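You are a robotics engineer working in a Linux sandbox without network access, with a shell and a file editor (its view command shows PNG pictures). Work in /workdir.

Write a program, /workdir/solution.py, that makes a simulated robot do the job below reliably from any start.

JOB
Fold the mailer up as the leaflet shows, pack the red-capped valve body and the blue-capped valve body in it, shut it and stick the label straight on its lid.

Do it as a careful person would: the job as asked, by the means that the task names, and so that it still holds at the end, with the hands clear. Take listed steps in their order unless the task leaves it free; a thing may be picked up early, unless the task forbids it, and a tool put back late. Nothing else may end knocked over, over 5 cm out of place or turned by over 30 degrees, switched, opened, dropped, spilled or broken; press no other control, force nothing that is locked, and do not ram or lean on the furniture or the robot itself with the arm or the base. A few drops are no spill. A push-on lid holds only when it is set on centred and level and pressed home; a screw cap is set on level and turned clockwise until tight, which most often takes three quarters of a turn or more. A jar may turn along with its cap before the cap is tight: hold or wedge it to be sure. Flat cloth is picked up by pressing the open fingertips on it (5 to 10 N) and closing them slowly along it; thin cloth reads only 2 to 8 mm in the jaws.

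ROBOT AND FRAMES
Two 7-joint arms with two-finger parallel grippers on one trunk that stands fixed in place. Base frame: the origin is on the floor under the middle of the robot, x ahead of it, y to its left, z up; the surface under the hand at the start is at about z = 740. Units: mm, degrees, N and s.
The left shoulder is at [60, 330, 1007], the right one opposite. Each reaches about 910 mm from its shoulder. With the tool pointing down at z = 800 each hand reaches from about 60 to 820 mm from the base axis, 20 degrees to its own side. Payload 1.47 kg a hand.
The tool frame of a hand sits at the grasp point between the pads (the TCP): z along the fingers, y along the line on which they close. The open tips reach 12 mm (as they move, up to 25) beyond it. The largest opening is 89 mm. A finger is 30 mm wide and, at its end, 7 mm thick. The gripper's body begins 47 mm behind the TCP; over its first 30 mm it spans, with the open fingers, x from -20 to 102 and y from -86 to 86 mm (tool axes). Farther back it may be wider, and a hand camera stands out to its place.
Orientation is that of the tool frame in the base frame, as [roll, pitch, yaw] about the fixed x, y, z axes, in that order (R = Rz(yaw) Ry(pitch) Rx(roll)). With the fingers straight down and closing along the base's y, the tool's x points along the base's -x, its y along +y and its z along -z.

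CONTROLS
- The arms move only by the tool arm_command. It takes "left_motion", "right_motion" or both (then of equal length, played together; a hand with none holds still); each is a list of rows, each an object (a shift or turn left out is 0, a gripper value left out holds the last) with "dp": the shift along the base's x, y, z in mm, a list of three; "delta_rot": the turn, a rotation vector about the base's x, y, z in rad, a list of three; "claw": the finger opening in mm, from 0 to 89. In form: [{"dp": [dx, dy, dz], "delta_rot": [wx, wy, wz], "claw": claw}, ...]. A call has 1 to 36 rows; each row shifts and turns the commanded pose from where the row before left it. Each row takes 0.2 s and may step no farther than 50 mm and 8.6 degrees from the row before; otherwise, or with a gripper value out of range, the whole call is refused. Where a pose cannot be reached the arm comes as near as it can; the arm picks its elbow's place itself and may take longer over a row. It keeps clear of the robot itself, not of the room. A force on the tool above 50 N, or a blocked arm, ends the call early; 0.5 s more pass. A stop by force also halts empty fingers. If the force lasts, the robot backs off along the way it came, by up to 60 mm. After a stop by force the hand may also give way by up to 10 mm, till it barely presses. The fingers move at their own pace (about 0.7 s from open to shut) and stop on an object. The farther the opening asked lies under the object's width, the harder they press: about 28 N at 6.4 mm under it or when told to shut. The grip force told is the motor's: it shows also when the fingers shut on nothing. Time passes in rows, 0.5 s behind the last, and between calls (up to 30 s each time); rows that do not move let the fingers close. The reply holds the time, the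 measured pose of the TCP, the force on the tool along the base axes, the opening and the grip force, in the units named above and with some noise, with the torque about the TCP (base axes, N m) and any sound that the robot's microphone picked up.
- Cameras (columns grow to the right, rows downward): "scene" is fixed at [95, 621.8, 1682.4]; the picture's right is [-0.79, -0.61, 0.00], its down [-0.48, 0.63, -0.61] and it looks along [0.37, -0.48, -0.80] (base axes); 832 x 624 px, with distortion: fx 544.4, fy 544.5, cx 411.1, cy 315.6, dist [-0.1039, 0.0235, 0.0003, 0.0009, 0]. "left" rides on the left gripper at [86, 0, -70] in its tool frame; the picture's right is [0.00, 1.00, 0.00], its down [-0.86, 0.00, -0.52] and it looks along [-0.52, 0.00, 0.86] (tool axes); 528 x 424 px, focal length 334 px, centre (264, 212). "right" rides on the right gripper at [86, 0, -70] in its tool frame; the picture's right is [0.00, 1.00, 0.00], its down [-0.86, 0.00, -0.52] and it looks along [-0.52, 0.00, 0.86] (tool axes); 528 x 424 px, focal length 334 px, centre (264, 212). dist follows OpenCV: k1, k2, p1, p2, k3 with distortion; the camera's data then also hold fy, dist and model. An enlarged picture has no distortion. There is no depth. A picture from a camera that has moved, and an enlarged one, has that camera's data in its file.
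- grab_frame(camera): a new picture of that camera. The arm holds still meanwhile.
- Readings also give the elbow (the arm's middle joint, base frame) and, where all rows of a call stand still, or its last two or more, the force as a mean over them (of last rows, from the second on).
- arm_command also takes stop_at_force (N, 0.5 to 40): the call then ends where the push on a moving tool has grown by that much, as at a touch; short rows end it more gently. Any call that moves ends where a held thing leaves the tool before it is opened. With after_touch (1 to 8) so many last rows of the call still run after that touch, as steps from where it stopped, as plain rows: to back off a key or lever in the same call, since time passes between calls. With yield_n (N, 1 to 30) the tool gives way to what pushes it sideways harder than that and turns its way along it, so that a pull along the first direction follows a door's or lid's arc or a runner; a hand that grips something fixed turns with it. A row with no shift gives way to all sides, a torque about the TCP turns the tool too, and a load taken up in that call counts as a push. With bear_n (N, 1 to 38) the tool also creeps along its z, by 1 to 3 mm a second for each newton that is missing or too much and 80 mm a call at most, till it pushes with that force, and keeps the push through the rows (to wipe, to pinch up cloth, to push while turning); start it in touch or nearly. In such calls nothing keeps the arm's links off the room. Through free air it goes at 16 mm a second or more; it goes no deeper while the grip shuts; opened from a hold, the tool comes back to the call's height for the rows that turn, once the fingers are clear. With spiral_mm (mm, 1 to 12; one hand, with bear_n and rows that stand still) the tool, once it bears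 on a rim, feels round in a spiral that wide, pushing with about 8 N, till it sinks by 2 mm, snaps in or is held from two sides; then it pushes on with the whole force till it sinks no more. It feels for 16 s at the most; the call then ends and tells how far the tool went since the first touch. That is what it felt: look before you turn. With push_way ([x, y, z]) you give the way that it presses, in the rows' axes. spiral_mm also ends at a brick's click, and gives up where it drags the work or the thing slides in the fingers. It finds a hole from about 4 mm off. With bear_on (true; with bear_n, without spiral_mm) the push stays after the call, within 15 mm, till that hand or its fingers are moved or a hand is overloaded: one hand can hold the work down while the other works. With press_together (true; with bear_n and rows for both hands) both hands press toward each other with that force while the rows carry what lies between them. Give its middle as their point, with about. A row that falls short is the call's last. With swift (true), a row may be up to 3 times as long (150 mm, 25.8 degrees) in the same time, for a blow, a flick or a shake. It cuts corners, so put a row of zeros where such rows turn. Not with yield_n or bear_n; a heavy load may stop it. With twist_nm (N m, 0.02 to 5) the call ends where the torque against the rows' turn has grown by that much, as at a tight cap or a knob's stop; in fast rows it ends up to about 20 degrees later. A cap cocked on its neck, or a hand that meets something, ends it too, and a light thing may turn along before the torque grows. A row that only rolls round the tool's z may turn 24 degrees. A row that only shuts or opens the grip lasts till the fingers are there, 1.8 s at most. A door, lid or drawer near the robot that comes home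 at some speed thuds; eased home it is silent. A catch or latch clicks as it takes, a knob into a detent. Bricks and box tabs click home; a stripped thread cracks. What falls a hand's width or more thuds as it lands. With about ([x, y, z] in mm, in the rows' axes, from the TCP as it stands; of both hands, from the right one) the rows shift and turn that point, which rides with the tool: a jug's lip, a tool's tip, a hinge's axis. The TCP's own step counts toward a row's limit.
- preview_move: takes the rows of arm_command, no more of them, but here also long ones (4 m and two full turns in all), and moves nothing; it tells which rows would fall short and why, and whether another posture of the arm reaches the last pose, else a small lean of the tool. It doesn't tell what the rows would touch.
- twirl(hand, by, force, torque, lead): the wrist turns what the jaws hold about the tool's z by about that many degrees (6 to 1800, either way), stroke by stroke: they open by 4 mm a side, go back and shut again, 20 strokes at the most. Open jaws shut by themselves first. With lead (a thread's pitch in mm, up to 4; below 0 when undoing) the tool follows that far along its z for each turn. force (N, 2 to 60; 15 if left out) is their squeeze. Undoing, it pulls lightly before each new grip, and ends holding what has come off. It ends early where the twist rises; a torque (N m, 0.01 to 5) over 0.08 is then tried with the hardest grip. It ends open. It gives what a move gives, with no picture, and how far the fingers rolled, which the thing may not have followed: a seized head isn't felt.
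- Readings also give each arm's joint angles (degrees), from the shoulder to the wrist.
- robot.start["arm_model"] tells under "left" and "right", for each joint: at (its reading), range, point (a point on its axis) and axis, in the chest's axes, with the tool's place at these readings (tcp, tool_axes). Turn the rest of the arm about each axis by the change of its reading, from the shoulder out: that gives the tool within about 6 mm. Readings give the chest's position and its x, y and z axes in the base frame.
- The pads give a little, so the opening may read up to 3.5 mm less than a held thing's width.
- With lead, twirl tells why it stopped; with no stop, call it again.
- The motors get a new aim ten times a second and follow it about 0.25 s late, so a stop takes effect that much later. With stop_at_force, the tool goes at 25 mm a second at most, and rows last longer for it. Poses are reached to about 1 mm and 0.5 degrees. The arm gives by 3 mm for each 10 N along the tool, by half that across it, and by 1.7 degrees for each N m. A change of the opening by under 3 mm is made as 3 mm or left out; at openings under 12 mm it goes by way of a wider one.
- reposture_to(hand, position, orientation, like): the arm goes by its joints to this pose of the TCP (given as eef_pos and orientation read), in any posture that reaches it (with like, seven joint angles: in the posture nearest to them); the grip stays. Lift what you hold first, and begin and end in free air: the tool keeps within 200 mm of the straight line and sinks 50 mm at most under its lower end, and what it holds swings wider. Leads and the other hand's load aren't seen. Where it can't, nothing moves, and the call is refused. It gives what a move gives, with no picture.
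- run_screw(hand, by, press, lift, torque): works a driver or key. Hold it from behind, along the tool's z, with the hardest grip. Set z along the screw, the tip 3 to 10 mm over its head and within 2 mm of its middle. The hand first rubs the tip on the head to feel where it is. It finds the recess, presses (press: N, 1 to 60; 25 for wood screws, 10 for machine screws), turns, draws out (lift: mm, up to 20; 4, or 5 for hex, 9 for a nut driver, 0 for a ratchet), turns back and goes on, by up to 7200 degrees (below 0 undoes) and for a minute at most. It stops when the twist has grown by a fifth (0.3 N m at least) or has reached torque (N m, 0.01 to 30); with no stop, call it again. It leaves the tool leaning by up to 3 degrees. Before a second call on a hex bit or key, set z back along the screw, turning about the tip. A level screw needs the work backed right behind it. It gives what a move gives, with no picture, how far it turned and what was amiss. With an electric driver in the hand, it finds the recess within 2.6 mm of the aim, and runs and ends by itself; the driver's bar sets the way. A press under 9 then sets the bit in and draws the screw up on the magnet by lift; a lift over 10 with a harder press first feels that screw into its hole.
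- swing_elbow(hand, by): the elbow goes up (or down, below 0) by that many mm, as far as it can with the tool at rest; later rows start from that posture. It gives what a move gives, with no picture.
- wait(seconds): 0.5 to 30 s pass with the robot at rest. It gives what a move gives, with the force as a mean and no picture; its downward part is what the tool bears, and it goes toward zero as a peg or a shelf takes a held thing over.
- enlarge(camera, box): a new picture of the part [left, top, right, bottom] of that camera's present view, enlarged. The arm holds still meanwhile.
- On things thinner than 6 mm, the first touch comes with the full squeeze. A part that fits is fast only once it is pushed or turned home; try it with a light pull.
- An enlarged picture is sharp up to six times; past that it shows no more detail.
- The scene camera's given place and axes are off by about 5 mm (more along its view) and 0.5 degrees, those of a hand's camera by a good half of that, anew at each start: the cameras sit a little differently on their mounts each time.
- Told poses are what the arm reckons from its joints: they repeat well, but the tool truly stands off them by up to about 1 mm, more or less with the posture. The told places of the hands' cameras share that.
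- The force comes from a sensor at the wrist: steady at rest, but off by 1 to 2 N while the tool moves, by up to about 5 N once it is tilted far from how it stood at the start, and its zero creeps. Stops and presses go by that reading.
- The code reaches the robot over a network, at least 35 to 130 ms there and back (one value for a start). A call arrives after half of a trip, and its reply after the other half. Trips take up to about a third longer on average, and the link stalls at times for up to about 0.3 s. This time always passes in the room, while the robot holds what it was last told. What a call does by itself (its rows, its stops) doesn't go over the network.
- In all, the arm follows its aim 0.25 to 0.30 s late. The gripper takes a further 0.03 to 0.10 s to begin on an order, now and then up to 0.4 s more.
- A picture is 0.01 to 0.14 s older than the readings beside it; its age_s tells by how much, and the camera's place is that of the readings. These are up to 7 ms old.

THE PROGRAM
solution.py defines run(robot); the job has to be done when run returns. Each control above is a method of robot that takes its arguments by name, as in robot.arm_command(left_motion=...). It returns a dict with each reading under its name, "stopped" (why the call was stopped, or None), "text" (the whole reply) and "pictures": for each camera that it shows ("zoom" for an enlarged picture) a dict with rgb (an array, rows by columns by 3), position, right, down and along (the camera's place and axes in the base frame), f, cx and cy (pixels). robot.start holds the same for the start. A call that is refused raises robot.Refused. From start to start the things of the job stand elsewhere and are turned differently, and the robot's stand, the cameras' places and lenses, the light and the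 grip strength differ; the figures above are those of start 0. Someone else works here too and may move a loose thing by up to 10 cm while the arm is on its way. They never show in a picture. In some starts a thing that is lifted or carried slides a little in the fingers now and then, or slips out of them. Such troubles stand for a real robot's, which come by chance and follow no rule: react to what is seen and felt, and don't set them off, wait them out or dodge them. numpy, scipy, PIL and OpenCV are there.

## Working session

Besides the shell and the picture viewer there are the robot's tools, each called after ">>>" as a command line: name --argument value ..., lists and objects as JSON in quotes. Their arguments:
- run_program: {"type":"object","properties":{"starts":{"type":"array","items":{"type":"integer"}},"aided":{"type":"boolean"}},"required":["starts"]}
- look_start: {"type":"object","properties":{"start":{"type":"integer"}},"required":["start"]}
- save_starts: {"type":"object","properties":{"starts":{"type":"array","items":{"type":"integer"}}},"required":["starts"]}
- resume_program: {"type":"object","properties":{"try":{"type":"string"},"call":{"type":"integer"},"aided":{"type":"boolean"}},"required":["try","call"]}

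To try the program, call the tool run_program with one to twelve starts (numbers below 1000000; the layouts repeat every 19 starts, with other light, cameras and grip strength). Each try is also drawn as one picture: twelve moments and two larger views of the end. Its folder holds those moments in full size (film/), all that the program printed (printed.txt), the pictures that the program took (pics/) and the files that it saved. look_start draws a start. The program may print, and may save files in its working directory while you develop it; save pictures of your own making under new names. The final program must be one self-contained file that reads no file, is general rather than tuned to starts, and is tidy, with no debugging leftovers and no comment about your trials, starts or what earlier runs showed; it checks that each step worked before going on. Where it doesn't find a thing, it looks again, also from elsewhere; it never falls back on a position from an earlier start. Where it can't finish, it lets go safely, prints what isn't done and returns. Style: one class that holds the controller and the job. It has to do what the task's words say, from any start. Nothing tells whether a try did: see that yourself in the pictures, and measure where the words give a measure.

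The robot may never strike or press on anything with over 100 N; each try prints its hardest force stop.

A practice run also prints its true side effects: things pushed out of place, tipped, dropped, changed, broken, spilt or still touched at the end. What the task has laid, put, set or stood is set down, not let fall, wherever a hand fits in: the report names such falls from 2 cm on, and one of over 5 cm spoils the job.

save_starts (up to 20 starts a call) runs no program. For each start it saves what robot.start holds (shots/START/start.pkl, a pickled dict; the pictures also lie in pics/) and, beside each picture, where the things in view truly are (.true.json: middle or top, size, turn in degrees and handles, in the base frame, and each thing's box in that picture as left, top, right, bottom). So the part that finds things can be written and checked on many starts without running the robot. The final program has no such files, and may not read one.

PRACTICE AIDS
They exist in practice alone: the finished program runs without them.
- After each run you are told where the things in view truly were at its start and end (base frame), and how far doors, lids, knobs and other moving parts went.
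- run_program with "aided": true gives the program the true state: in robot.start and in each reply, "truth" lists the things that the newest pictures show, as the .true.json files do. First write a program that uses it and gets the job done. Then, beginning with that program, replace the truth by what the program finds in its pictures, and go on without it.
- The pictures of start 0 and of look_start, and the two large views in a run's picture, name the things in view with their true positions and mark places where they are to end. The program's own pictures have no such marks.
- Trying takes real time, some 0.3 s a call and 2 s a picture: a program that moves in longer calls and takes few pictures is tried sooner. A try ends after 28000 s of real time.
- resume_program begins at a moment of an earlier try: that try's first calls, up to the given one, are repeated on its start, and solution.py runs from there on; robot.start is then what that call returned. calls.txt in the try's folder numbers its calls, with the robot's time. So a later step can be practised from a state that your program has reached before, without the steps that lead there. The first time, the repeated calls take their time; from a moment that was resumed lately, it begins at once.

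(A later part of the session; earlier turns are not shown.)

>>> resume_program --try "049_start0" --call 318 --aided true

```text
start 0: the program ran to its end; ended at 520 s after 27 calls; force stops 0; side effects: none; picture: runs/051_start0/film.png
truly, at the start (base frame, mm): mailer middle [433.0, -18.0, 741.0], turned -91.0 degrees; red-capped valve body middle [501.0, 235.0, 767.0], turned 120.0 degrees; mailer inside top [437.0, -18.0, 743.0], turned -91.0 degrees; blue-capped valve body middle [385.0, 436.0, 767.0], turned 178.0 degrees; label middle [450.0, -371.0, 815.0], turned -93.0 degrees; mailer left inner wall middle [438.0, 209.0, 741.0], turned to -0.0 degrees (shut 90.0, open 0.0); mailer left wall top middle [437.0, 169.0, 741.0], turned to -0.0 degrees (shut 90.0, open 0.0); mailer right outer wall middle [429.0, -164.0, 741.0], turned to -0.0 degrees (shut 90.0, open 0.0); mailer left outer wall middle [436.0, 128.0, 741.0], turned to -0.0 degrees (shut 90.0, open 0.0); mailer right back ear middle [512.0, -145.0, 741.0], turned to 0.0 degrees (shut 90.0, open 0.0); mailer right wall top middle [428.0, -204.0, 741.0], turned to 0.0 degrees (shut 90.0, open 0.0); mailer left front ear middle [353.0, 110.0, 741.0], turned to -0.0 degrees (shut 90.0, open 0.0); mailer right front ear middle [347.0, -141.0, 741.0], turned to -0.0 degrees (shut 90.0, open 0.0); mailer right inner wall middle [427.0, -244.0, 741.0], turned to 0.0 degrees (shut 90.0, open 0.0); mailer left back ear middle [518.0, 106.0, 741.0], turned to 0.0 degrees (shut 90.0, open 0.0); mailer back wall middle [517.0, -20.0, 741.0], turned to -0.0 degrees (shut 90.0, open 0.0)
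truly, at the end (base frame, mm): mailer middle [433.0, -21.0, 741.0], turned -93.0 degrees; blue-capped valve body middle [442.0, 16.0, 770.0], turned 89.0 degrees; label middle [463.0, -366.0, 815.0], turned -100.0 degrees; mailer left wall top middle [439.0, 84.0, 817.0], turned to 83.3 degrees (shut 90.0, open 0.0); mailer right wall top middle [428.0, -126.0, 817.0], turned to 81.5 degrees (shut 90.0, open 0.0); mailer left outer wall middle [439.0, 88.0, 779.0], turned to 89.7 degrees (shut 90.0, open 0.0); mailer left lid wing middle [442.0, 75.0, 788.0], turned to 91.7 degrees (shut 90.0, open 0.0); mailer left inner wall middle [439.0, 81.0, 781.0], turned to 96.1 degrees (shut 90.0, open 0.0); label feeder middle [510.0, -374.0, 777.0], turned -99.0 degrees; mailer right lid wing middle [432.0, -117.0, 788.0], turned to 92.1 degrees (shut 90.0, open 0.0); mailer right outer wall middle [428.0, -129.0, 779.0], turned to 89.7 degrees (shut 90.0, open 0.0); mailer right inner wall middle [428.0, -122.0, 781.0], turned to 97.9 degrees (shut 90.0, open 0.0); mailer right front ear middle [401.0, -124.0, 778.0], turned to 89.4 degrees (shut 90.0, open 0.0); mailer lid middle [434.0, -21.0, 815.0], turned to 91.5 degrees (shut 90.0, open 0.0); mailer front wall middle [387.0, -18.0, 779.0], turned to 89.3 degrees (shut 90.0, open 0.0); mailer tuck flap middle [390.0, -18.0, 778.0], turned to 88.2 degrees (shut 90.0, open 0.0)
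truly, parts that move: mailer left inner wall turns from 90 (shut) to 0 (open) degrees: -0 at the start, -0 to 96.5 on the way, 96.1 at the end; mailer left wall top turns from 90 (shut) to 0 (open) degrees: -0 at the start, -0 to 83.3 on the way, 83.3 at the end; mailer right outer wall turns from 90 (shut) to 0 (open) degrees: -0 at the start, -0 to 89.7 on the way, 89.7 at the end; mailer left outer wall turns from 90 (shut) to 0 (open) degrees: -0 at the start, -0 to 89.7 on the way, 89.7 at the end; mailer right back ear turns from 90 (shut) to 0 (open) degrees: 0 at the start, 0 to 0 on the way, 0 at the end; mailer right wall top turns from 90 (shut) to 0 (open) degrees: 0 at the start, 0 to 81.5 on the way, 81.5 at the end; mailer left front ear turns from 90 (shut) to 0 (open) degrees: -0 at the start, -0 to 89.4 on the way, 89.4 at the end; mailer right front ear turns from 90 (shut) to 0 (open) degrees: -0 at the start, -0 to 89.4 on the way, 89.4 at the end
469 434,-21,741/-93/0 llw=92 l=-2 rlw=92 tf=54
469 travel right 23 [37.5 6.7 -0.8 93.7 0.1 79.7 -50.3]
474 over 434,-21,741/-93/0 bw=90 fw=89 llw=92 l=-2 rlw=92 tf=54
476 r [-0.6 32.2 171.5] F [0.7 -1.1 2.5] w 47.3
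476 434,-21,741/-93/0 bw=90 fw=89 llw=92 l=1 rlw=92 tf=83
478 lid r [-0.9 31.6 154.1] F [1.7 -1.3 5.6] w 29.3
478 434,-21,741/-93/0 bw=90 fw=89 llw=92 l=2 rlw=92 tf=111
480 lid r [-1. 8.4 145.4] F [1.7 -0.7 5.2] w 29.3
480 434,-21,741/-93/0 bw=91 fw=89 llw=92 l=17 rlw=92 tf=114
481 lid r [-1.6 -10.6 123.6] F [0.7 -0.9 4.2] w 37.2
481 434,-21,741/-93/0 bw=91 fw=89 llw=92 l=35 rlw=92 tf=116
483 in r [-1.3 -24. 103.1] F [0.5 0.3 4.5] w 37.2
483 434,-21,741/-93/0 bw=91 fw=89 llw=92 l=54 rlw=92 tf=111
486 lid r [-1.2 -43.2 100.2] F [1.3 -0.1 3.7] w 62.7
486 434,-21,741/-93/0 bw=91 fw=89 llw=92 l=66 rlw=92 tf=107
487 lid r [-1. -48.2 79.4] F [0.3 -0.6 2.8] w 62.5
487 434,-21,741/-93/0 bw=91 fw=89 llw=92 l=87 rlw=92 tf=93
489 home r [-1.4 -44.6 72.6] F [2.5 1.8 7.8] w 63.6
489 433,-21,741/-93/0 bw=91 fw=89 llw=92 l=92 rlw=92 tf=88
496 shut 433,-21,741/-93/0 bw=91 fw=89 llw=92 l=92 rlw=92 tf=88
520 433,-21,741/-93/0 fw=89 llw=92 l=92 rlw=92 tf=88
```

```bash
cd /workdir; ls; ls dev; tail -3 runs/051_start0/calls.txt; cat dev/core.py
```

```text
__pycache__
dev
pics
runs
shots
solution.py
start0
base.py
const.py
core.py
devtail.py
e1.py
e2.py
e3.py
fold.py
g
geo.py
ikx.py
lay.py
lid.py
mk
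mock.py
mont.py
p
scan.py
u.py
343 499.1 s arm_command
344 519.7 s wait
345 519.8 s enlarge
import math
import re

import cv2
import numpy as np
from scipy.spatial.transform import Rotation

HANDS = ('left', 'right')
SIDE = {'left': -1, 'right': 1}
OTHER = {'left': 'right', 'right': 'left'}
OPEN = 89.0
TABLE = 740.0


def vec(*a):
    return np.array(a, float)


def unit(v):
    return np.asarray(v, float) / np.linalg.norm(v)


def sin(deg):
    return math.sin(math.radians(deg))


def cos(deg):
    return math.cos(math.radians(deg))


def turn(axis, deg):
    return Rotation.from_rotvec(unit(axis) * math.radians(deg)).as_matrix()


def frame(z, x):
    """Tool axes with the fingers along z and the camera on the side of x."""
    z = unit(z)
    x = unit(np.asarray(x, float) - z * np.dot(z, x))
    return np.column_stack([x, np.cross(z, x), z])


def reach(width):
    """How far the fingertips stand beyond the TCP at this opening."""
    return math.sqrt(55 ** 2 - (width / 2 - 9) ** 2) - 29.9


X, Y, Z = np.eye(3)


class Trouble(Exception):
    pass


class Packer:
    def __init__(self, robot):
        self.robot = robot
        self.now = robot.start
        self.model = MODEL(robot)
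        self.aim = {h: self.relaxed(h) for h in HANDS}
        self.origin, self.axes = vec(0, 0, TABLE), np.eye(3)
        self.heard = ''

    # ---------------------------------------------------------------- arms

    def pose(self, hand):
        return (vec(*self.now[hand + '_eef_pos']),
                Rotation.from_euler('xyz', self.now[hand + '_orientation'], degrees=True).as_matrix())

    def force(self, hand):
        return vec(*self.now[hand + '_wrist_force'])

    def relaxed(self, hand):
        """The commanded pose, reckoned from the measured one and the arm's give."""
        p, r = self.pose(hand)
        f = r.T @ self.force(hand)
        if np.linalg.norm(f) < 2:
            return p, r
        give = Rotation.from_rotvec(-math.radians(1.7) * vec(*self.now[hand + '_moment']))
        return p - r @ (f * vec(.15, .15, .3)), give.as_matrix() @ r

    def move(self, paths, step=45, swing=8, carry=False, **options):
        """Play lists of (position, axes, opening) waypoints; None keeps a value. Tells whether it went unstopped."""
        paths = {h: p if isinstance(p, list) else [p] for h, p in paths.items()}
        knots = {h: [(*self.aim[h], None)] for h in paths}
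        for i in range(max(map(len, paths.values()))):
            legs = {}
            for h, path in paths.items():
                (p0, r0, _), (p, r, width) = knots[h][-1], path[min(i, len(path) - 1)]
                legs[h] = (p0, r0, np.zeros(3) if p is None else p - p0,
                           np.zeros(3) if r is None else Rotation.from_matrix(r @ r0.T).as_rotvec(), width)
            n = max(1, *(math.ceil(max(np.linalg.norm(d) / step, np.degrees(np.linalg.norm(w)) / swing) - 1e-6)
                         for _, _, d, w, _ in legs.values()))
            for h, (p0, r0, d, w, width) in legs.items():
                knots[h] += [(p0 + d * k, Rotation.from_rotvec(w * k).as_matrix() @ r0, width)
                             for k in np.arange(1, n + 1) / n]
        rows = {h: [self.row(a, b) for a, b in zip(k, k[1:])] for h, k in knots.items()}
        first, count = 0, max(map(len, rows.values()))
        while first < count:
            self.now = self.robot.arm_command(**{h + '_motion': rows[h][first:first + 36] for h in rows}, **options)
            self.heard += self.now['text']
            self.note()
            if not self.now['stopped']:
                first += 36
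                continue
            for h in paths:
                self.aim[h] = self.relaxed(h)
            freed = re.search(r'row (\d+).*left the tool', self.now['text'])
            if carry or not freed:
                return False
            rest = {h: k[min(first + int(freed[1]), count):] for h, k in knots.items()}
            return self.move(rest, step + 1, swing + .1, **options)
        for h in paths:
            got, goal = self.relaxed(h), knots[h][-1][:2]
            there = (np.linalg.norm(got[0] - goal[0]) < 5 and
                     Rotation.from_matrix(got[1] @ goal[1].T).magnitude() < 0.06)
            self.aim[h] = goal if there and 'bear_n' not in options else got
            if 'bear_n' not in options and np.linalg.norm(got[0] - goal[0]) > 12:
                self.log('SHORT', h, got[0] - goal[0], self.now[h + '_joint angles'])
        return True

    @staticmethod
    def row(a, b):
        row = {'dp': (b[0] - a[0]).tolist(), 'delta_rot': Rotation.from_matrix(b[1] @ a[1].T).as_rotvec().tolist()}
        return row if b[2] is None else dict(row, claw=float(b[2]))

    def wait(self, seconds):
        self.now = self.robot.wait(seconds=seconds)

    def kinematics(self, hand, q):
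        """Tool position, tool axes, Jacobian and joint places at the joint angles q."""
        m = self.model[hand]
        r, t, points, axes = np.eye(3), vec(*self.now['chest position']), [], []
        steps = Rotation.from_rotvec(np.array(m['axis']) * np.radians(q - m['at'])[:, None]).as_matrix()
        for point, axis, step in zip(np.array(m['point']), m['axis'], steps):
            points.append(r @ point + t)
            axes.append(r @ axis)
            t = t + r @ (point - step @ point)
            r = r @ step
        p, points, axes = r @ m['tcp'] + t, np.array(points), np.array(axes)
        return p, r @ np.array(m['tool_axes']).T, np.vstack([np.cross(axes, p - points).T / 300, axes.T]), points

    def solve(self, hand, q, p, r, rounds=40, relax=0.15):
        """Joint angles near q that reach a pose, and the error left in mm."""
        low, high = np.array(self.model[hand]['range']).T
        for i in range(rounds):
            at, axes, jac, _ = self.kinematics(hand, q)
            err = np.r_[(p - at) / 300, Rotation.from_matrix(r @ axes.T).as_rotvec()]
            inverse = jac.T @ np.linalg.inv(jac @ jac.T + 2e-3 * np.eye(6))
            pull = -relax * (i < rounds - 5) * (q * vec(0, 0, 1, 0, .3, 0, 0) + 60 * ((2 * q - low - high) / (high - low)) ** 9)
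            dq = np.degrees(inverse @ err) + pull - inverse @ jac @ pull
            q = np.clip(q + dq / max(1, np.abs(dq).max() / 25), low, high)
        return q, 300 * np.linalg.norm(err)

    def posture(self, hand, poses):
        """The posture at the first pose from which the arm follows the others most freely."""
        low, high = np.array(self.model[hand]['range']).T
        now, best = vec(*self.now[hand + '_joint angles']), (-np.inf, None)
        for seed in [now] + [vec(30, 20, 0, 110, bend, 60, roll) for bend in (-60, 60) for roll in (-130, 0, 130)]:
            q, path, miss = seed, [], 0
            for pose in poses:
                q, err = self.solve(hand, q, *pose[:2], rounds=12 if path else 30)
                path.append(q)
                miss = max(miss, err)
            room = min(25, np.minimum(path - low, high - path).min())
            elbow = min(self.kinematics(hand, q)[3][3, 2] for q in path)
            score = room - 3 * miss - max(0, TABLE + 400 - elbow) / 3 - np.abs(path[0] - now).max() / 60 - 15 * (path[0][5] < 0)
            best = max(best, (score, path), key=lambda b: b[0])
        return best

    def gap(self, angles):
        """The least distance between the two arms' links at these joint angles."""
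        links = []
        for hand, q in angles.items():
            p, r, _, joints = self.kinematics(hand, q)
            knots = [joints[0], joints[3], joints[5], p - 247 * r[:, 2], p - 150 * r[:, 2]]
            links.append(np.vstack([np.linspace(a, b, 8) for a, b in zip(knots, knots[1:])]))
        return np.linalg.norm(links[0][:, None] - links[1], axis=2).min()

    def ease(self, plans):
        """How freely both arms can follow their lists of poses side by side."""
        (a, first), (b, second) = (self.posture(h, plans[h]) for h in HANDS)
        gap = min(self.gap({'left': p, 'right': q}) for p in first[1:] for q in second[1:])
        self.log('ease', round(a), round(b), round(gap))
        return min(a, b, (gap - 140) / 2)

    def travel(self, hand, poses, height=320):
        """Go through free air to the first pose, in a posture that suits the ones after it."""
        p, r, width = poses[0]
        over = vec(*p[:2], max(p[2], TABLE + height))
        score, (q, *_) = self.posture(hand, [(over, r)] + poses)
        self.log('travel', hand, round(score), q)
        if self.aim[hand][0][2] < TABLE + height - 5:
            self.move({hand: self.lifted(hand, height)})
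        higher = self.lifted(hand, height + 70)
        for stage in (None, (*higher[:2], None), (over + 70 * Z, r, q),
                      (vec(430, -260 * SIDE[hand], higher[0][2]), frame(-Z, X), vec(25, 0, 0, 120, 0, 60, 25))):
            if stage:
                self.swing(hand, *stage)
            if self.swing(hand, over, r, q):
                return self.move({hand: poses[0]})
        raise Trouble('the %s arm finds no way' % hand)

    def swing(self, hand, p, r, q):
        """Go by the joints to a pose; tells whether the robot found a way."""
        try:
            self.now = self.robot.reposture_to(
                hand=hand, position=p.tolist(), like=self.now[hand + '_joint angles'] if q is None else q.tolist(),
                orientation=Rotation.from_matrix(r).as_euler('xyz', degrees=True).tolist())
        except self.robot.Refused as refusal:
            self.log('REFUSED', hand, refusal)
            return False
        self.note()
        self.aim[hand] = self.relaxed(hand) if self.now['stopped'] else (p, r)
        return not self.now['stopped']

    # ---------------------------------------------------------------- the mailer's frame

    def place(self, u, v, z):
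        return self.origin + self.axes @ vec(u, v, z)

    def local(self, p):
        return self.axes.T @ (p - self.origin)

    def tool(self, point, along, camera, width=0.0, pad=0):
        """The waypoint that puts the fingertips' middle, or one pad's end, at a point of the mailer's frame."""
        r = self.axes @ frame(along, camera)
        return self.place(*point) - r @ vec(0, pad * width / 2, reach(width) - 1.5 * abs(pad)), r, width

    @staticmethod
    def shifted(waypoint, by):
        return waypoint[0] + by, *waypoint[1:]

    def lifted(self, hand, height, width=None):
        p, r = self.aim[hand]
        return vec(p[0], p[1], max(p[2], TABLE + height)), r, width

    def withdraw(self, *hands):
        """Raise these hands and take them out to their own sides."""
        paths = {}
        for h in hands:
            p, r, _ = up = self.lifted(h, 320)
            paths[h] = [up, (vec(np.clip(p[0], 400, 450), -SIDE[h] * max(300, -SIDE[h] * p[1]), p[2]), None, None)]
        self.move(paths)
```

```bash
cd /workdir; cat dev/fold.py; cat dev/lid.py; cat dev/devtail.py dev/const.py; cat dev/e3.py; cat dev/mk
```

```text
    def press(self, hand, waypoint, force=33):
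        """Hold the card down under the fingertips."""
        self.move({hand: waypoint})
        home = unit(vec(60, -330 * SIDE[hand], waypoint[0][2]) - waypoint[0])
        way = unit(.3 * home + .6 * waypoint[1][:, 2] - .4 * Z)
        self.move({hand: [(None, None, None)] * 7}, bear_n=force, push_way=way.tolist(), bear_on=True)

    def pad(self, s, angle, radius, lean, width=20, off=1.5):
        """The waypoint that puts the near pad's end against the outside of the front wall."""
        point = 32 * s, -46.6 - radius * cos(angle) - off * sin(angle), 1.4 + radius * sin(angle) - off * cos(angle)
        return self.tool(point, (0, sin(lean), -cos(lean)), -s * X, width, -s)

    def front_wall(self):
        pusher, holder, s = 'left', 'right', -1

        def pad(*a, **k):
            return self.pad(s, *a, **k)

        def edge(angle, radius=74, off=1.5):
            return pad(angle, radius, 4.5 + .6 * angle, 44, off)

        start = edge(0, 85, -6)
        hold = self.tool((32 * s, -2, 14), (0, -sin(17), -cos(17)), Y, OPEN)
        self.travel(pusher, [self.shifted(start, vec(0, -130 * s, 160)), start, pad(35, 62, 46), pad(100, 62, 46)])
        self.travel(holder, [self.shifted(hold, vec(0, 90 * s, 130)), hold])
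        self.move({pusher: self.shifted(start, 50 * Z), holder: self.shifted(hold, 90 * Z)})
        self.press(holder, hold)
        self.feel(holder)
        for attempt in range(4):
            self.move({pusher: [self.shifted(start, 25 * Z), start]}, step=20)
            self.move({pusher: self.shifted(start, -9 * Z)}, step=2, stop_at_force=2)
            self.feel(pusher, 'touch')
            level = self.pose(pusher)[0][2]
            near = edge(0, 77)
            self.move({pusher: (vec(*near[0][:2], level), near[1], None)}, step=3)
            self.move({pusher: [(None, None, None)] * 7}, bear_n=12, push_way=self.axes[:, 1].tolist())
            self.feel(pusher, 'edge'); self.feel(holder)
            for a, b in ((0, 10), (10, 21), (21, 32)):
                way = self.axes @ vec(0, cos((a + b) / 2), -sin((a + b) / 2))
                base = self.aim[pusher][0] - self.pose(pusher)[0]
                base = (base @ way) * way + self.pose(pusher)[0] - edge(a)[0]
                self.move({pusher: [self.shifted(edge(c), base) for c in np.linspace(a, b, 5)[1:]]},
                          bear_n=14, push_way=way.tolist())
                self.feel(pusher, b); self.feel(holder); self.truth('', 'left')
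                if self.force(pusher) @ way > -3: break
            else:
                break
            self.move({pusher: self.shifted(start, 40 * Z)}, step=20)
        else:
            raise Trouble('no lift')
        self.wait(2)
        self.move({pusher: [pad(27, 88, 28, 44), pad(12, 92, 42, 44)]}, step=10)
        self.truth('sprung')
        floor = (level - start[0][2] + 6) * Z
        self.move({pusher: [self.shifted(pad(0, r, 46, 44, off=-5.5), floor) for r in (92, 62)]}, step=12)
        self.feel(pusher, 'scoop')
        self.move({pusher: [pad(a, 62, 46, w) for a, w in ((16, 44), (28, 44), (40, 30), (50, 20), (58, 14))]}, step=14)
        self.sweep(pusher, 62, 103, 4)

    def sweep(self, pusher, first, last, seconds):
        sweep = [self.pad(SIDE[pusher], a, 62, 46, 14) for a in np.linspace(first, last, 10)]
        self.move({pusher: sweep}, step=12)
        if seconds: self.wait(seconds)
        self.feel(pusher, 'over'); self.feel(OTHER[pusher]); self.truth('over')
        away = self.shifted(sweep[2], -60 * sweep[2][1][:, 2])
        self.move({pusher: sweep[-2:1:-1] + [away]}, step=20)
        self.move({h: self.lifted(h, 150) for h in HANDS})
        self.withdraw(*HANDS)
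        self.truth('done'); self.truth('', 'left')

    def square_front(self):
        hold = self.tool((-205, 0, 12), (sin(15), 0, -cos(15)), X, OPEN)
        start = self.pad(1, 55, 70, 46, 14)
        self.travel('left', [self.shifted(hold, 120 * Z), hold])
        self.press('left', hold)
        self.travel('right', [self.shifted(start, -70 * start[1][:, 2]), start, self.pad(1, 150, 62, 46, 14)])
        self.move({'right': start})
        self.sweep('right', 62, 153, 5)

    def drag(self, hand, x, y, yaw):
        hold = self.tool((0, 20, 12), -Z, Y, OPEN)
        self.travel(hand, [self.shifted(hold, 100 * Z), hold])
        self.move({hand: hold})
        self.move({hand: [(None, None, None)] * 5}, bear_n=12)
        height = self.aim[hand][0][2]
        self.origin, self.axes = vec(x, y, TABLE), turn(Z, yaw)
        p, r, _ = self.tool((0, 20, 12), -Z, Y, OPEN)
        self.move({hand: (vec(*p[:2], height), r, None)}, step=12, swing=4, bear_n=12)
        self.move({hand: self.lifted(hand, 120)})
        self.withdraw(hand)

    def wall_grip(self, hand, u, lean=0, angle=90, pitch=0, width=0, height=50):
        """The waypoint of a hand that pinches the front wall, with the floor pitched up about the back crease."""
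        s = SIDE[hand]
        tilt = turn(X, 90 - angle - pitch)
        hinge = vec(u, 46.6 - 93.2 * cos(pitch), 1.4 + 93.2 * sin(pitch))
        return self.tool(hinge + tilt @ (height * Z), tilt @ vec(-s * sin(lean), 0, -cos(lean)), -s * X, width)

    def pinch(self, hand, grip, angle, later=()):
        over = grip(angle, width=64)
        away = self.shifted(over, -80 * over[1][:, 2] + 30 * Z)
        self.travel(hand, [away, over, *later])
        self.move({hand: [over, grip(angle, width=25), grip(angle)]}, step=25)
        self.move({hand: [(None, None, 0), grip(88)]})
        self.feel(hand, 'pinch')
        if self.now[hand + '_width'] < 1.5: raise Trouble('no wall')

    def back_wall(self):
        def grip(angle, pitch=0, width=0):
            return self.wall_grip('left', -75, 40, angle, pitch, width, 55)

        arc = [grip(np.interp(p, (0, 36, 126, 153), (90, 76, 6, -19)), p) for p in range(0, 154, 9)]
        self.pinch('left', grip, 74, arc[2::3])
        pin = self.tool((55, 250, 18), (-cos(58) * cos(8), -cos(58) * sin(8), -sin(58)), (-.14, .99, 0))
        aside = self.shifted(pin, self.axes @ vec(130, 0, 70))
        self.travel('right', [aside, pin])
        self.move({'right': pin})
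        self.move({'right': [(None, None, None)] * 7}, bear_n=25, push_way=unit(pin[1][:, 2] - Z).tolist(), bear_on=True)
        self.feel('right', 'pin')
        for a, b in ((1, 7), (7, 12), (12, 15), (15, 18)):
            if not self.move({'left': arc[a:b]}, step=16, carry=True): raise Trouble('lost')
            self.feel('left'); self.truth()
        self.feel('right')
        self.wait(5)
        self.shot('pitched')
        self.move({'left': arc[-2:9:-1]}, step=22)
        self.move({'right': [self.shifted(self.aim['right'] + (None,), self.axes @ vec(20, 0, 25)), aside]}, step=25)
        self.withdraw('right')
        self.move({'left': arc[9::-1]}, step=22)
        self.shot('down')
        self.move({'left': [grip(a) for a in (100, 114, 100, 88, 72)]}, step=22)

    def hold_front(self, hand):
        def grip(angle, width=0):
            return self.wall_grip(hand, 72 * SIDE[hand], 15, angle, 0, width, 52)
        self.pinch(hand, grip, 88, [self.rolled(grip(88), -SIDE[hand], 42)])
        return grip

    def rolled(self, waypoint, s, angle):
        """The waypoint carried along when the side s of the tray is raised by an angle."""
        pivot, r = self.place(-109 * s, 0, 0), turn(self.axes[:, 1], -s * angle)
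        return pivot + r @ (waypoint[0] - pivot), r @ waypoint[1], waypoint[2]

    def sloped(self, s, u, v, z, width=0):
        return self.tool((u * s, v, z), (-s, 0, -1), Z, width)

    def ears(self, hand):
        s = SIDE[hand]

        def at(u, v, width, z=17):
            return self.sloped(s, u, v, z, width)

        def fold(sign, start):
            push = [at(115.3 + 31 * cos(a), sign * (48 - 31 * sin(a) - 20), 40) for a in (0, 25, 45, 62)]
            return [at(180, start, 40, 45), at(170, start, 40), at(146, start, 40), *push, at(172, push and sign * 2, 40, 22)]

        front, back = fold(-1, -40), fold(1, 48)
        both = [at(170, 1, 84, 22), at(138, 1, 84, 19), at(134, 1, 44, 19), at(105, 1, 42, 20), at(80, 1, 36, 22)]
        self.travel(hand, [self.shifted(front[0], 110 * Z), front[2], back[2], both[-1]])
        for part in front[:-1], front[-1:] + back[:5], back[5:-1], back[-1:] + both[:3], both[3:4], both[4:]:
            self.move({hand: part}, step=14)
            self.feel(hand); self.shot('ears')
        self.wait(4)
        self.move({hand: [at(84, 1, 20, 22), at(150, 1, 20, 40), at(190, 1, 20, 130)]}, step=25)
        self.shot('ears done')

    def side(self, hand, grip):
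        s, holder = SIDE[hand], OTHER[hand]

        def curl(angle, radius, roll=0):
            corner = vec(-109, 0) + 217.2 * vec(cos(roll), sin(roll)) + radius * vec(cos(angle), sin(angle))
            return self.sloped(s, corner[0] + 10.6, -12, corner[1] - 9.2)

        def straddle(u, z, width):
            return self.tool((u * s, -2, z), (-s * sin(8), 0, -cos(8)), -Y, width)

        under = [curl(22, 190, 42), curl(24, 120, 42)]
        roll = [curl(*c) for c in ((50, 116), (65, 114), (80, 112), (95, 110), (108, 104), (118, 94), (125, 82))]
        self.travel(hand, [self.shifted(under[0], self.axes @ vec(60 * s, 0, 0)), under[1], roll[2], roll[-1]])
        self.move({holder: [self.rolled(grip(88), s, a) for a in range(7, 43, 7)]}, step=20, swing=4)
        self.move({hand: under}, step=25)
        self.feel(hand); self.feel(holder); self.shot('under')
        self.move({hand: [curl(a, 118, r) for a, r in ((42, 42), (44, 35), (46, 28), (48, 21), (50, 14), (50, 7), (50, 0))],
                   holder: [self.rolled(grip(88), s, r) for r in range(42, -1, -7)]}, step=16, swing=4)
        self.feel(hand); self.shot('down')
        for part in roll[1:4], roll[4:]:
            self.move({hand: part}, step=16)
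            self.feel(hand); self.shot('curl')
        self.wait(2)
        self.move({hand: roll[-2:1:-1] + [self.sloped(s, 190, -12, 130), self.sloped(s, 215, -12, 200)]}, step=25)
        self.truth('sprung', OTHER[hand])
        self.tuck_side(hand)

    def tuck_side(self, hand):
        s = SIDE[hand]

        def straddle(u, z, lean, width):
            return self.tool((u * s, -2, z), (-s * sin(lean), 0, -cos(lean)), -Y, width, -s)

        over = [straddle(*p, 80) for p in ((270, 175, 4), (265, 110, 4), (210, 103, 8), (162, 82, 18), (143, 62, 24))]
        down = [straddle(*p) for p in ((127, 61, 23, 72), (112, 60, 22, 64), (111, 50, 13, 60), (111, 42, 5, 55))]
        shut = [straddle(*p) for p in ((111, 33, 3, 42), (110.5, 32, 2, 28), (110, 32, 0, 16), (109.6, 32, 0, 6))]
        self.travel(hand, [over[0], over[2], over[-1], shut[-1]])
        for part in over[1:], down[:2], down[2:]:
            self.move({hand: part}, step=12, swing=4)
            self.feel(hand); self.truth('over', hand); self.log(self.now[hand + '_joint angles'])
        for w in shut:
            self.move({hand: [w] * 2}, step=8)
            self.feel(hand); self.truth('squeeze', hand)
        self.move({hand: [straddle(121, 32, 0, 32)] * 2 + [straddle(121, 130, 0, 32)]}, step=25)
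        self.truth('rolled', hand)

    def park(self, name, x, y):
        t = self.T[name]
        across = turn(Z, t['yaw'])[:, 1]
        cap = vec(*t['centre'][:2], TABLE + 32 + reach(30)) + 11.5 * across
        r = frame(-Z, across if across[0] + across[1] * -1 > 0 else -across)
        self.travel('left', [(cap + 90 * Z, r, 64), (cap, r, 64)])
        self.move({'left': (cap, r, 64)}, step=25)
        self.move({'left': (None, None, 0)})
        self.feel('left', 'valve')
        self.move({'left': [(cap + 10 * Z, r, None), (vec(x, y, cap[2] + 10), r, None)]}, step=25)
        self.feel('left', 'valve')
        self.move({'left': (vec(x, y, cap[2]), r, None)}, step=5)
        self.move({'left': (None, None, 55)})
        self.move({'left': self.lifted('left', 150)})

    def let_go(self, hand):
        p, r = self.aim[hand]
        self.move({hand: [(None, None, 40), (None, None, 40), (p - 70 * r[:, 2] + 30 * Z, None, None)]}, step=30)

    def seat_tab(self, hand):
        s = SIDE[hand]

        def straddle(z, width):
            return self.tool((104.3 * s, -2, z), -Z, -Y, width)

        self.travel(hand, [straddle(130, 40), straddle(20, 40)])
        self.heard = ''
        self.move({hand: [straddle(20, 40)]}, step=25)
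        self.move({hand: [straddle(20, 10)] * 2 + [straddle(20, 0)] * 2})
        self.feel(hand); self.truth('squeeze', hand)
        self.move({hand: [straddle(25, 0), straddle(20, 0)]}, step=3)
        self.feel(hand); self.truth('lifted', hand)
        self.move({hand: [(None, None, None)] * 4}, bear_n=12)
        self.feel(hand); self.truth('pushed', hand)
        self.move({hand: [straddle(20, 32)] * 2 + [straddle(130, 32)]}, step=25)
        self.truth('rolled', hand)

    def pack(self, name, u):
        def plan():
            t = self.T[name]
            across = turn(Z, t['yaw'])[:, 1]
            cap = vec(*t['centre'][:2], TABLE + 32 + reach(30)) + 11.5 * across
            return [((cap, frame(-Z, k * across), 64), self.tool((u, 4 - 11.5 * k, 35.2), -Z, -Y, 30)) for k in (1, -1)]
        k = max((0, 1), key=lambda k: self.posture('left', [plan()[k][0]])[0])
        self.travel('left', [self.shifted(plan()[k][0], 110 * Z), plan()[k][0]])
        self.truth('valve', 'left')
        take, put = plan()[k]
        self.move({'left': [self.shifted(take, 60 * Z), take]}, step=25)
        self.move({'left': (None, None, 0)})
        self.feel('left', 'valve')
        put = put[0], put[1], None
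        self.move({'left': self.lifted('left', 190)}, step=30, carry=True)
        self.travel('left', [self.shifted(put, 120 * Z), put])
        self.move({'left': self.shifted(put, 8 * Z)}, step=25, carry=True)
        self.move({'left': self.shifted(put, -5 * Z)}, step=2, stop_at_force=2, carry=True)
        self.feel('left', 'put')
        self.move({'left': [(None, None, 44)] * 2 + [self.lifted('left', 190)]}, step=30)

    def hold_corner(self, hand):
        s = SIDE[hand]

        def grip(angle, width=0):
            tilt = turn(X, 90 - angle)
            return self.tool(vec(48 * s, -46.6, 1.4) + tilt @ (53 * Z), tilt @ vec(-s * sin(42), 0, -cos(42)), s * X, width)
        self.pinch(hand, grip, 88)
        return grip

    def tuck(self, hand, lean=68):
        s = SIDE[hand]
        crease = vec(25 * s, 46.6 + 162.9 * cos(lean), 1.4 + 162.9 * sin(lean))

        def grip(angle, width=0, rise=0):
            along = vec(0, cos(lean + angle), sin(lean + angle))
            return self.tool(crease + 20 * along + rise * Z, -along * cos(25) - s * sin(25) * X, -s * X, width)

        def straddle(v, z, width):
            return self.tool((0, v, z), -Z, -s * X, width)

        arc = [grip(a, 0, min(a / 8, 4)) for a in range(0, 101, 10)]
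        over = grip(0, 80)
        away = self.shifted(over, -70 * over[1][:, 2])
        self.travel(hand, [away, over, arc[5], arc[-1]])
        self.move({hand: [over, grip(0, 25), grip(0), grip(0)]}, step=25)
        self.feel(hand, 'pinch')
        for part in arc[1:4], arc[4:8], arc[8:]:
            self.move({hand: part}, step=14, swing=5, carry=True)
            self.feel(hand); self.feel(OTHER[hand]); self.truth('tuck')
        self.wait(4)
        back = grip(60, 30)
        self.move({hand: arc[-2:5:-1] + [back, back, self.shifted(back, -70 * back[1][:, 2])]}, step=22)
        self.truth('sprung')
        path = [straddle(*p) for p in ((122, 250, 80), (122, 208, 80), (70, 202, 80), (26, 186, 80), (22, 152, 75), (18, 124, 58), (35, 124, 28), (46, 124, 6))]
        self.travel(hand, [path[0], path[-1]])
        for part in path[1:4], path[4:5], path[5:6], path[6:7], path[7:]:
            self.move({hand: part + part[-1:]}, step=14)
            self.feel(hand); self.truth('fold')
        self.wait(4)
        self.move({hand: [straddle(35, 124, 50), straddle(35, 124, 80), straddle(50, 160, 89), straddle(70, 240, 89)]}, step=20)
        self.truth('tuck done')

    def wing(self, hand, shut=22):
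        s = SIDE[hand]

        def at(u, v, width, yaw, z=121):
            along = vec(-s * cos(yaw) * cos(12), -sin(yaw) * cos(12), -sin(12))
            return self.tool((u * s, v, z), along, Z, width, -s)

        reach_in = [at(215, 155, 60, 25, 130), at(140, 150, 60, 25, 108)]
        push = [at(142, 45, 60, 25), at(140, 21, 60, 25), at(125, 6, 58, 25), at(108, -1, 56, 25), at(90, -1, 54, 18), at(56, 2, 50, 0)]
        self.travel(hand, [self.shifted(reach_in[0], 60 * Z), reach_in[1], push[2], push[-1]])
        for part in reach_in + push[:1], push[1:3], push[3:5], push[5:]:
            self.move({hand: part}, step=14)
            self.feel(hand); self.feel(OTHER[hand]); self.truth('wing')
        self.move({hand: [at(56, 48 - w, w, 0) for w in (40, 30, shut, shut)]})
        self.wait(4)
        self.feel(hand); self.truth('squeezed')
        self.leave_wing(hand)

    def leave_wing(self, hand):
        s = SIDE[hand]

        def at(u, v, width, yaw, z=121):
            along = vec(-s * cos(yaw) * cos(12), -sin(yaw) * cos(12), -sin(12))
            return self.tool((u * s, v, z), along, Z, width, -s)
        self.move({hand: [at(56, -5, 60, 0), at(56, -27, 89, 0), at(56, -27, 89, 0), at(190, -27, 89, 0), at(200, -27, 89, 0, 200)]}, step=20)
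        self.truth('wing done')

    def press_top(self, hand, s):
        top = self.tool((101 * s, -8, 84), -Z, -Y)
        self.travel(hand, [self.shifted(top, 60 * Z), top])
        self.move({hand: top})
        self.move({hand: [(None, None, None)] * 8}, bear_n=15)
        self.feel(hand, 'top')
        self.move({hand: self.shifted(top, 70 * Z)})
        self.truth('seated', hand)

    def shut(self, hand):
        s = SIDE[hand]

        def contacts(angle, fold, back, front):
            lid, tuck = (vec(0, -sin(a), cos(a)) for a in (angle, angle + fold))
            corner = vec(0, 46.6, 76.2) + 88.1 * lid
            return corner - back * lid - 1.4 * np.cross(X, lid), corner + front * tuck - 1.4 * np.cross(X, tuck)

        def spans(angle, fold, back=30, front=42):
            a, b = contacts(angle, fold, back, front)
            return self.tool((a + b) / 2, np.cross(X, b - a), -s * X, np.linalg.norm(b - a))

        def rear(angle, back, width, lean=0):
            return self.tool(contacts(angle, 0, back, 0)[0], (0, sin(lean), -cos(lean)), -s * X, width, s)

        start = self.tool((0, 62, 200), -Z, -s * X, 50, s)
        self.travel(hand, [self.shifted(start, 40 * Z), start, spans(50, 117), rear(90, 24, 62)])
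        self.truth('over', hand)
        self.move({hand: [start, self.tool((0, 57, 172), -Z, -s * X, 48, s)]}, step=9)
        self.feel(hand); self.truth()
        self.move({hand: [self.tool((0, 52, 156), -Z, -s * X, 42, s), spans(2, 115, 14, 30)]}, step=9, swing=5)
        for part in (((8, 115, 14, 30), (14, 115, 14, 30), (20, 115, 14, 30)), ((26, 115, 15, 32), (32, 116, 17, 35), (38, 116, 20, 38)), ((42, 116, 20, 38), (46, 116, 20, 38), (50, 114, 20, 38), (54, 111, 20, 38), (57, 108, 20, 38))):
            self.feel(hand, 'lid'); self.truth()
            self.move({hand: [spans(*p) for p in part]}, step=9, swing=7)
        self.feel(hand, 'in'); self.truth()
        for part in ((59, 20, 54, 30), (64, 22, 62, 15), (70, 24, 62)), ((76, 24, 62), (82, 24, 62), (88, 24, 62)):
            self.move({hand: [rear(*p) for p in part]}, step=7, swing=6)
            self.feel(hand, 'lid'); self.truth()
        self.move({hand: [(None, None, None)] * 8}, bear_n=10)
        self.feel(hand, 'home'); self.truth()
        self.wait(4)
        self.move({hand: self.lifted(hand, 150)}, step=10)
        self.shot('shut')


import time
np.set_printoptions(precision=1, suppress=True, linewidth=170)


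def MODEL(robot):
    return robot.start.get('arm_model') or ARM


class Dev(Packer):
    T = {}
    quiet = False

    def log(self, *a):
        print(' '.join(' '.join(map(str, ('%.0f' % self.now['t'], *a))).split()).replace('[ ', '['))

    def note(self):
        t = [l for l in self.now['text'].split('\n') if l and not l.startswith(('left_', 'right_', 'chest', 't:', 'left joints', 'right joints'))]
        t = [l[:130] for l in t if 'as was asked' not in l and not l.startswith(('Done', 'Motion done', 'stops so far'))]
        if t: self.log('|'.join(t))
        if any('passed its limit' in l or 'blocked' in l for l in t): raise Trouble('force')

    def truth(self, tag='', cam='scene', box=None):
        r = self.robot.enlarge(camera=cam, box=box) if box else self.robot.grab_frame(camera=cam)
        seen = {t['name']: t for t in r.get('truth') or []}
        self.T.update(seen)
        m = seen.get('mailer')
        self.log(tag, m and '%d,%d,%d/%d/%d' % (*m['centre'], m['yaw'], m['tilt']), ' '.join('%s=%.0f' % (''.join(w[0] for w in n.split()[1:]), t['now']) for n, t in sorted(seen.items()) if 'now' in t and abs(t['now']) > .6 and not (abs(t['now'] - 89.5) < 1 and ('ear' in n or 'outer' in n)) and not (self.quiet and ('inner' in n or 'top' in n))))

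    def shot(self, tag='', size=170, at=(0, 0, 60)):
        c = self.robot.start['pictures'].get('scene') or SCENE
        d = self.place(*at) - np.array(c['position']); z = d @ c['along']
        x, y = c['cx'] + c['f'] * (d @ c['right']) / z, c['cy'] + c['f'] * (d @ c['down']) / z
        self.truth(tag, box=[int(x - size * .67), int(y - size * .5), int(x + size * .67), int(y + size * .5)])

    def true_frame(self):
        m = self.T['mailer']
        self.origin, self.axes = vec(*m['centre'][:2], TABLE), turn(Z, m['yaw'])
        walls = [self.T[n] for n in ('mailer front wall', 'mailer back wall') if n in self.T]

    def feel(self, hand, tag=''):
        p, r = self.pose(hand)
        self.log(tag, hand[0], self.local(p + r[:, 2] * reach(self.now[hand + '_width'])), 'F', self.axes.T @ self.force(hand), 'w', self.now[hand + '_width'])

ARM={'left': {'at': [37.41, -23.13, -16.28, 126.45, -6.54, 75.97, -156.02], 'range': [[-175.0, 175.0], [-116.0, 118.0], [-175.0, 175.0], [-3.0, 181.0], [-175.0, 175.0], [-95.0, 178.0], [-175.0, 175.0]], 'point': [[60.0, 330.0, 0.0], [60.0, 330.0, 0.0], [-31.4, 399.9, 269.4], [14.3, 383.5, 289.2], [338.6, 248.9, 280.7], [338.6, 248.9, 280.7], [408.0, 218.1, 183.6]], 'axis': [[0.0, 0.0, -1.0], [0.6076, 0.7943, 0.0], [0.312, -0.2387, -0.9196], [0.3784, 0.9191, -0.1101], [-0.8864, 0.3941, 0.2431], [0.4063, 0.9137, 0.0003], [0.0005, -0.0006, 1.0]], 'slides': [False, False, False, False, False, False, False], 'tcp': [407.9, 218.2, 33.8], 'tool_axes': [[-1.0, 0.0, 0.0005], [0.0, 1.0, 0.0006], [-0.0005, 0.0006, -1.0]]}, 'right': {'at': [55.78, -10.9, -26.2, 113.11, -5.0, 76.81, -148.81], 'range': [[-175.0, 175.0], [-116.0, 118.0], [-175.0, 175.0], [-3.0, 181.0], [-175.0, 175.0], [-95.0, 178.0], [-175.0, 175.0]], 'point': [[60.0, -330.0, 0.0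], [60.0, -330.0, 0.0], [28.8, -375.8, 287.7], [74.0, -350.6, 296.6], [378.0, -174.8, 293.2], [378.0, -174.8, 293.2], [443.0, -135.7, 196.1]], 'axis': [[0.0, 0.0, 1.0], [-0.8269, 0.5623, 0.0], [-0.1064, -0.1564, 0.982], [-0.4982, 0.863, 0.0835], [0.8332, 0.5032, -0.2293], [-0.5172, 0.8558, -0.0014], [-0.0003, -0.0018, -1.0]], 'slides': [False, False, False, False, False, False, False], 'tcp': [443.0, -135.9, 46.4], 'tool_axes': [[-1.0, 0.0008, 0.0003], [0.0008, 1.0, -0.0018], [-0.0003, -0.0018, -1.0]]}}
SCENE={'position': [95.0, 621.8, 1682.4], 'right': [-0.7938, -0.6082, 0.0], 'down': [-0.4839, 0.6315, -0.6058], 'along': [0.3685, -0.4809, -0.7956], 'f': 544.4, 'cx': 411.1, 'cy': 315.6, 'fy': 544.5, 'dist': [-0.1039, 0.0235, 0.0003, 0.0009, 0.0], 'model': 'radial', 'age_s': 0.118}


def run(robot):
  try:
    b = Dev(robot); b.quiet = True; b.truth(); b.true_frame()
    b.shut('right'); b.withdraw('right'); b.wait(20); b.shot()
  except (Trouble, robot.Refused) as e: print('TROUBLE', e)
#!/bin/bash
cd /workdir/dev; cat "$@" > ../solution.py; python3 -m py_compile ../solution.py
```

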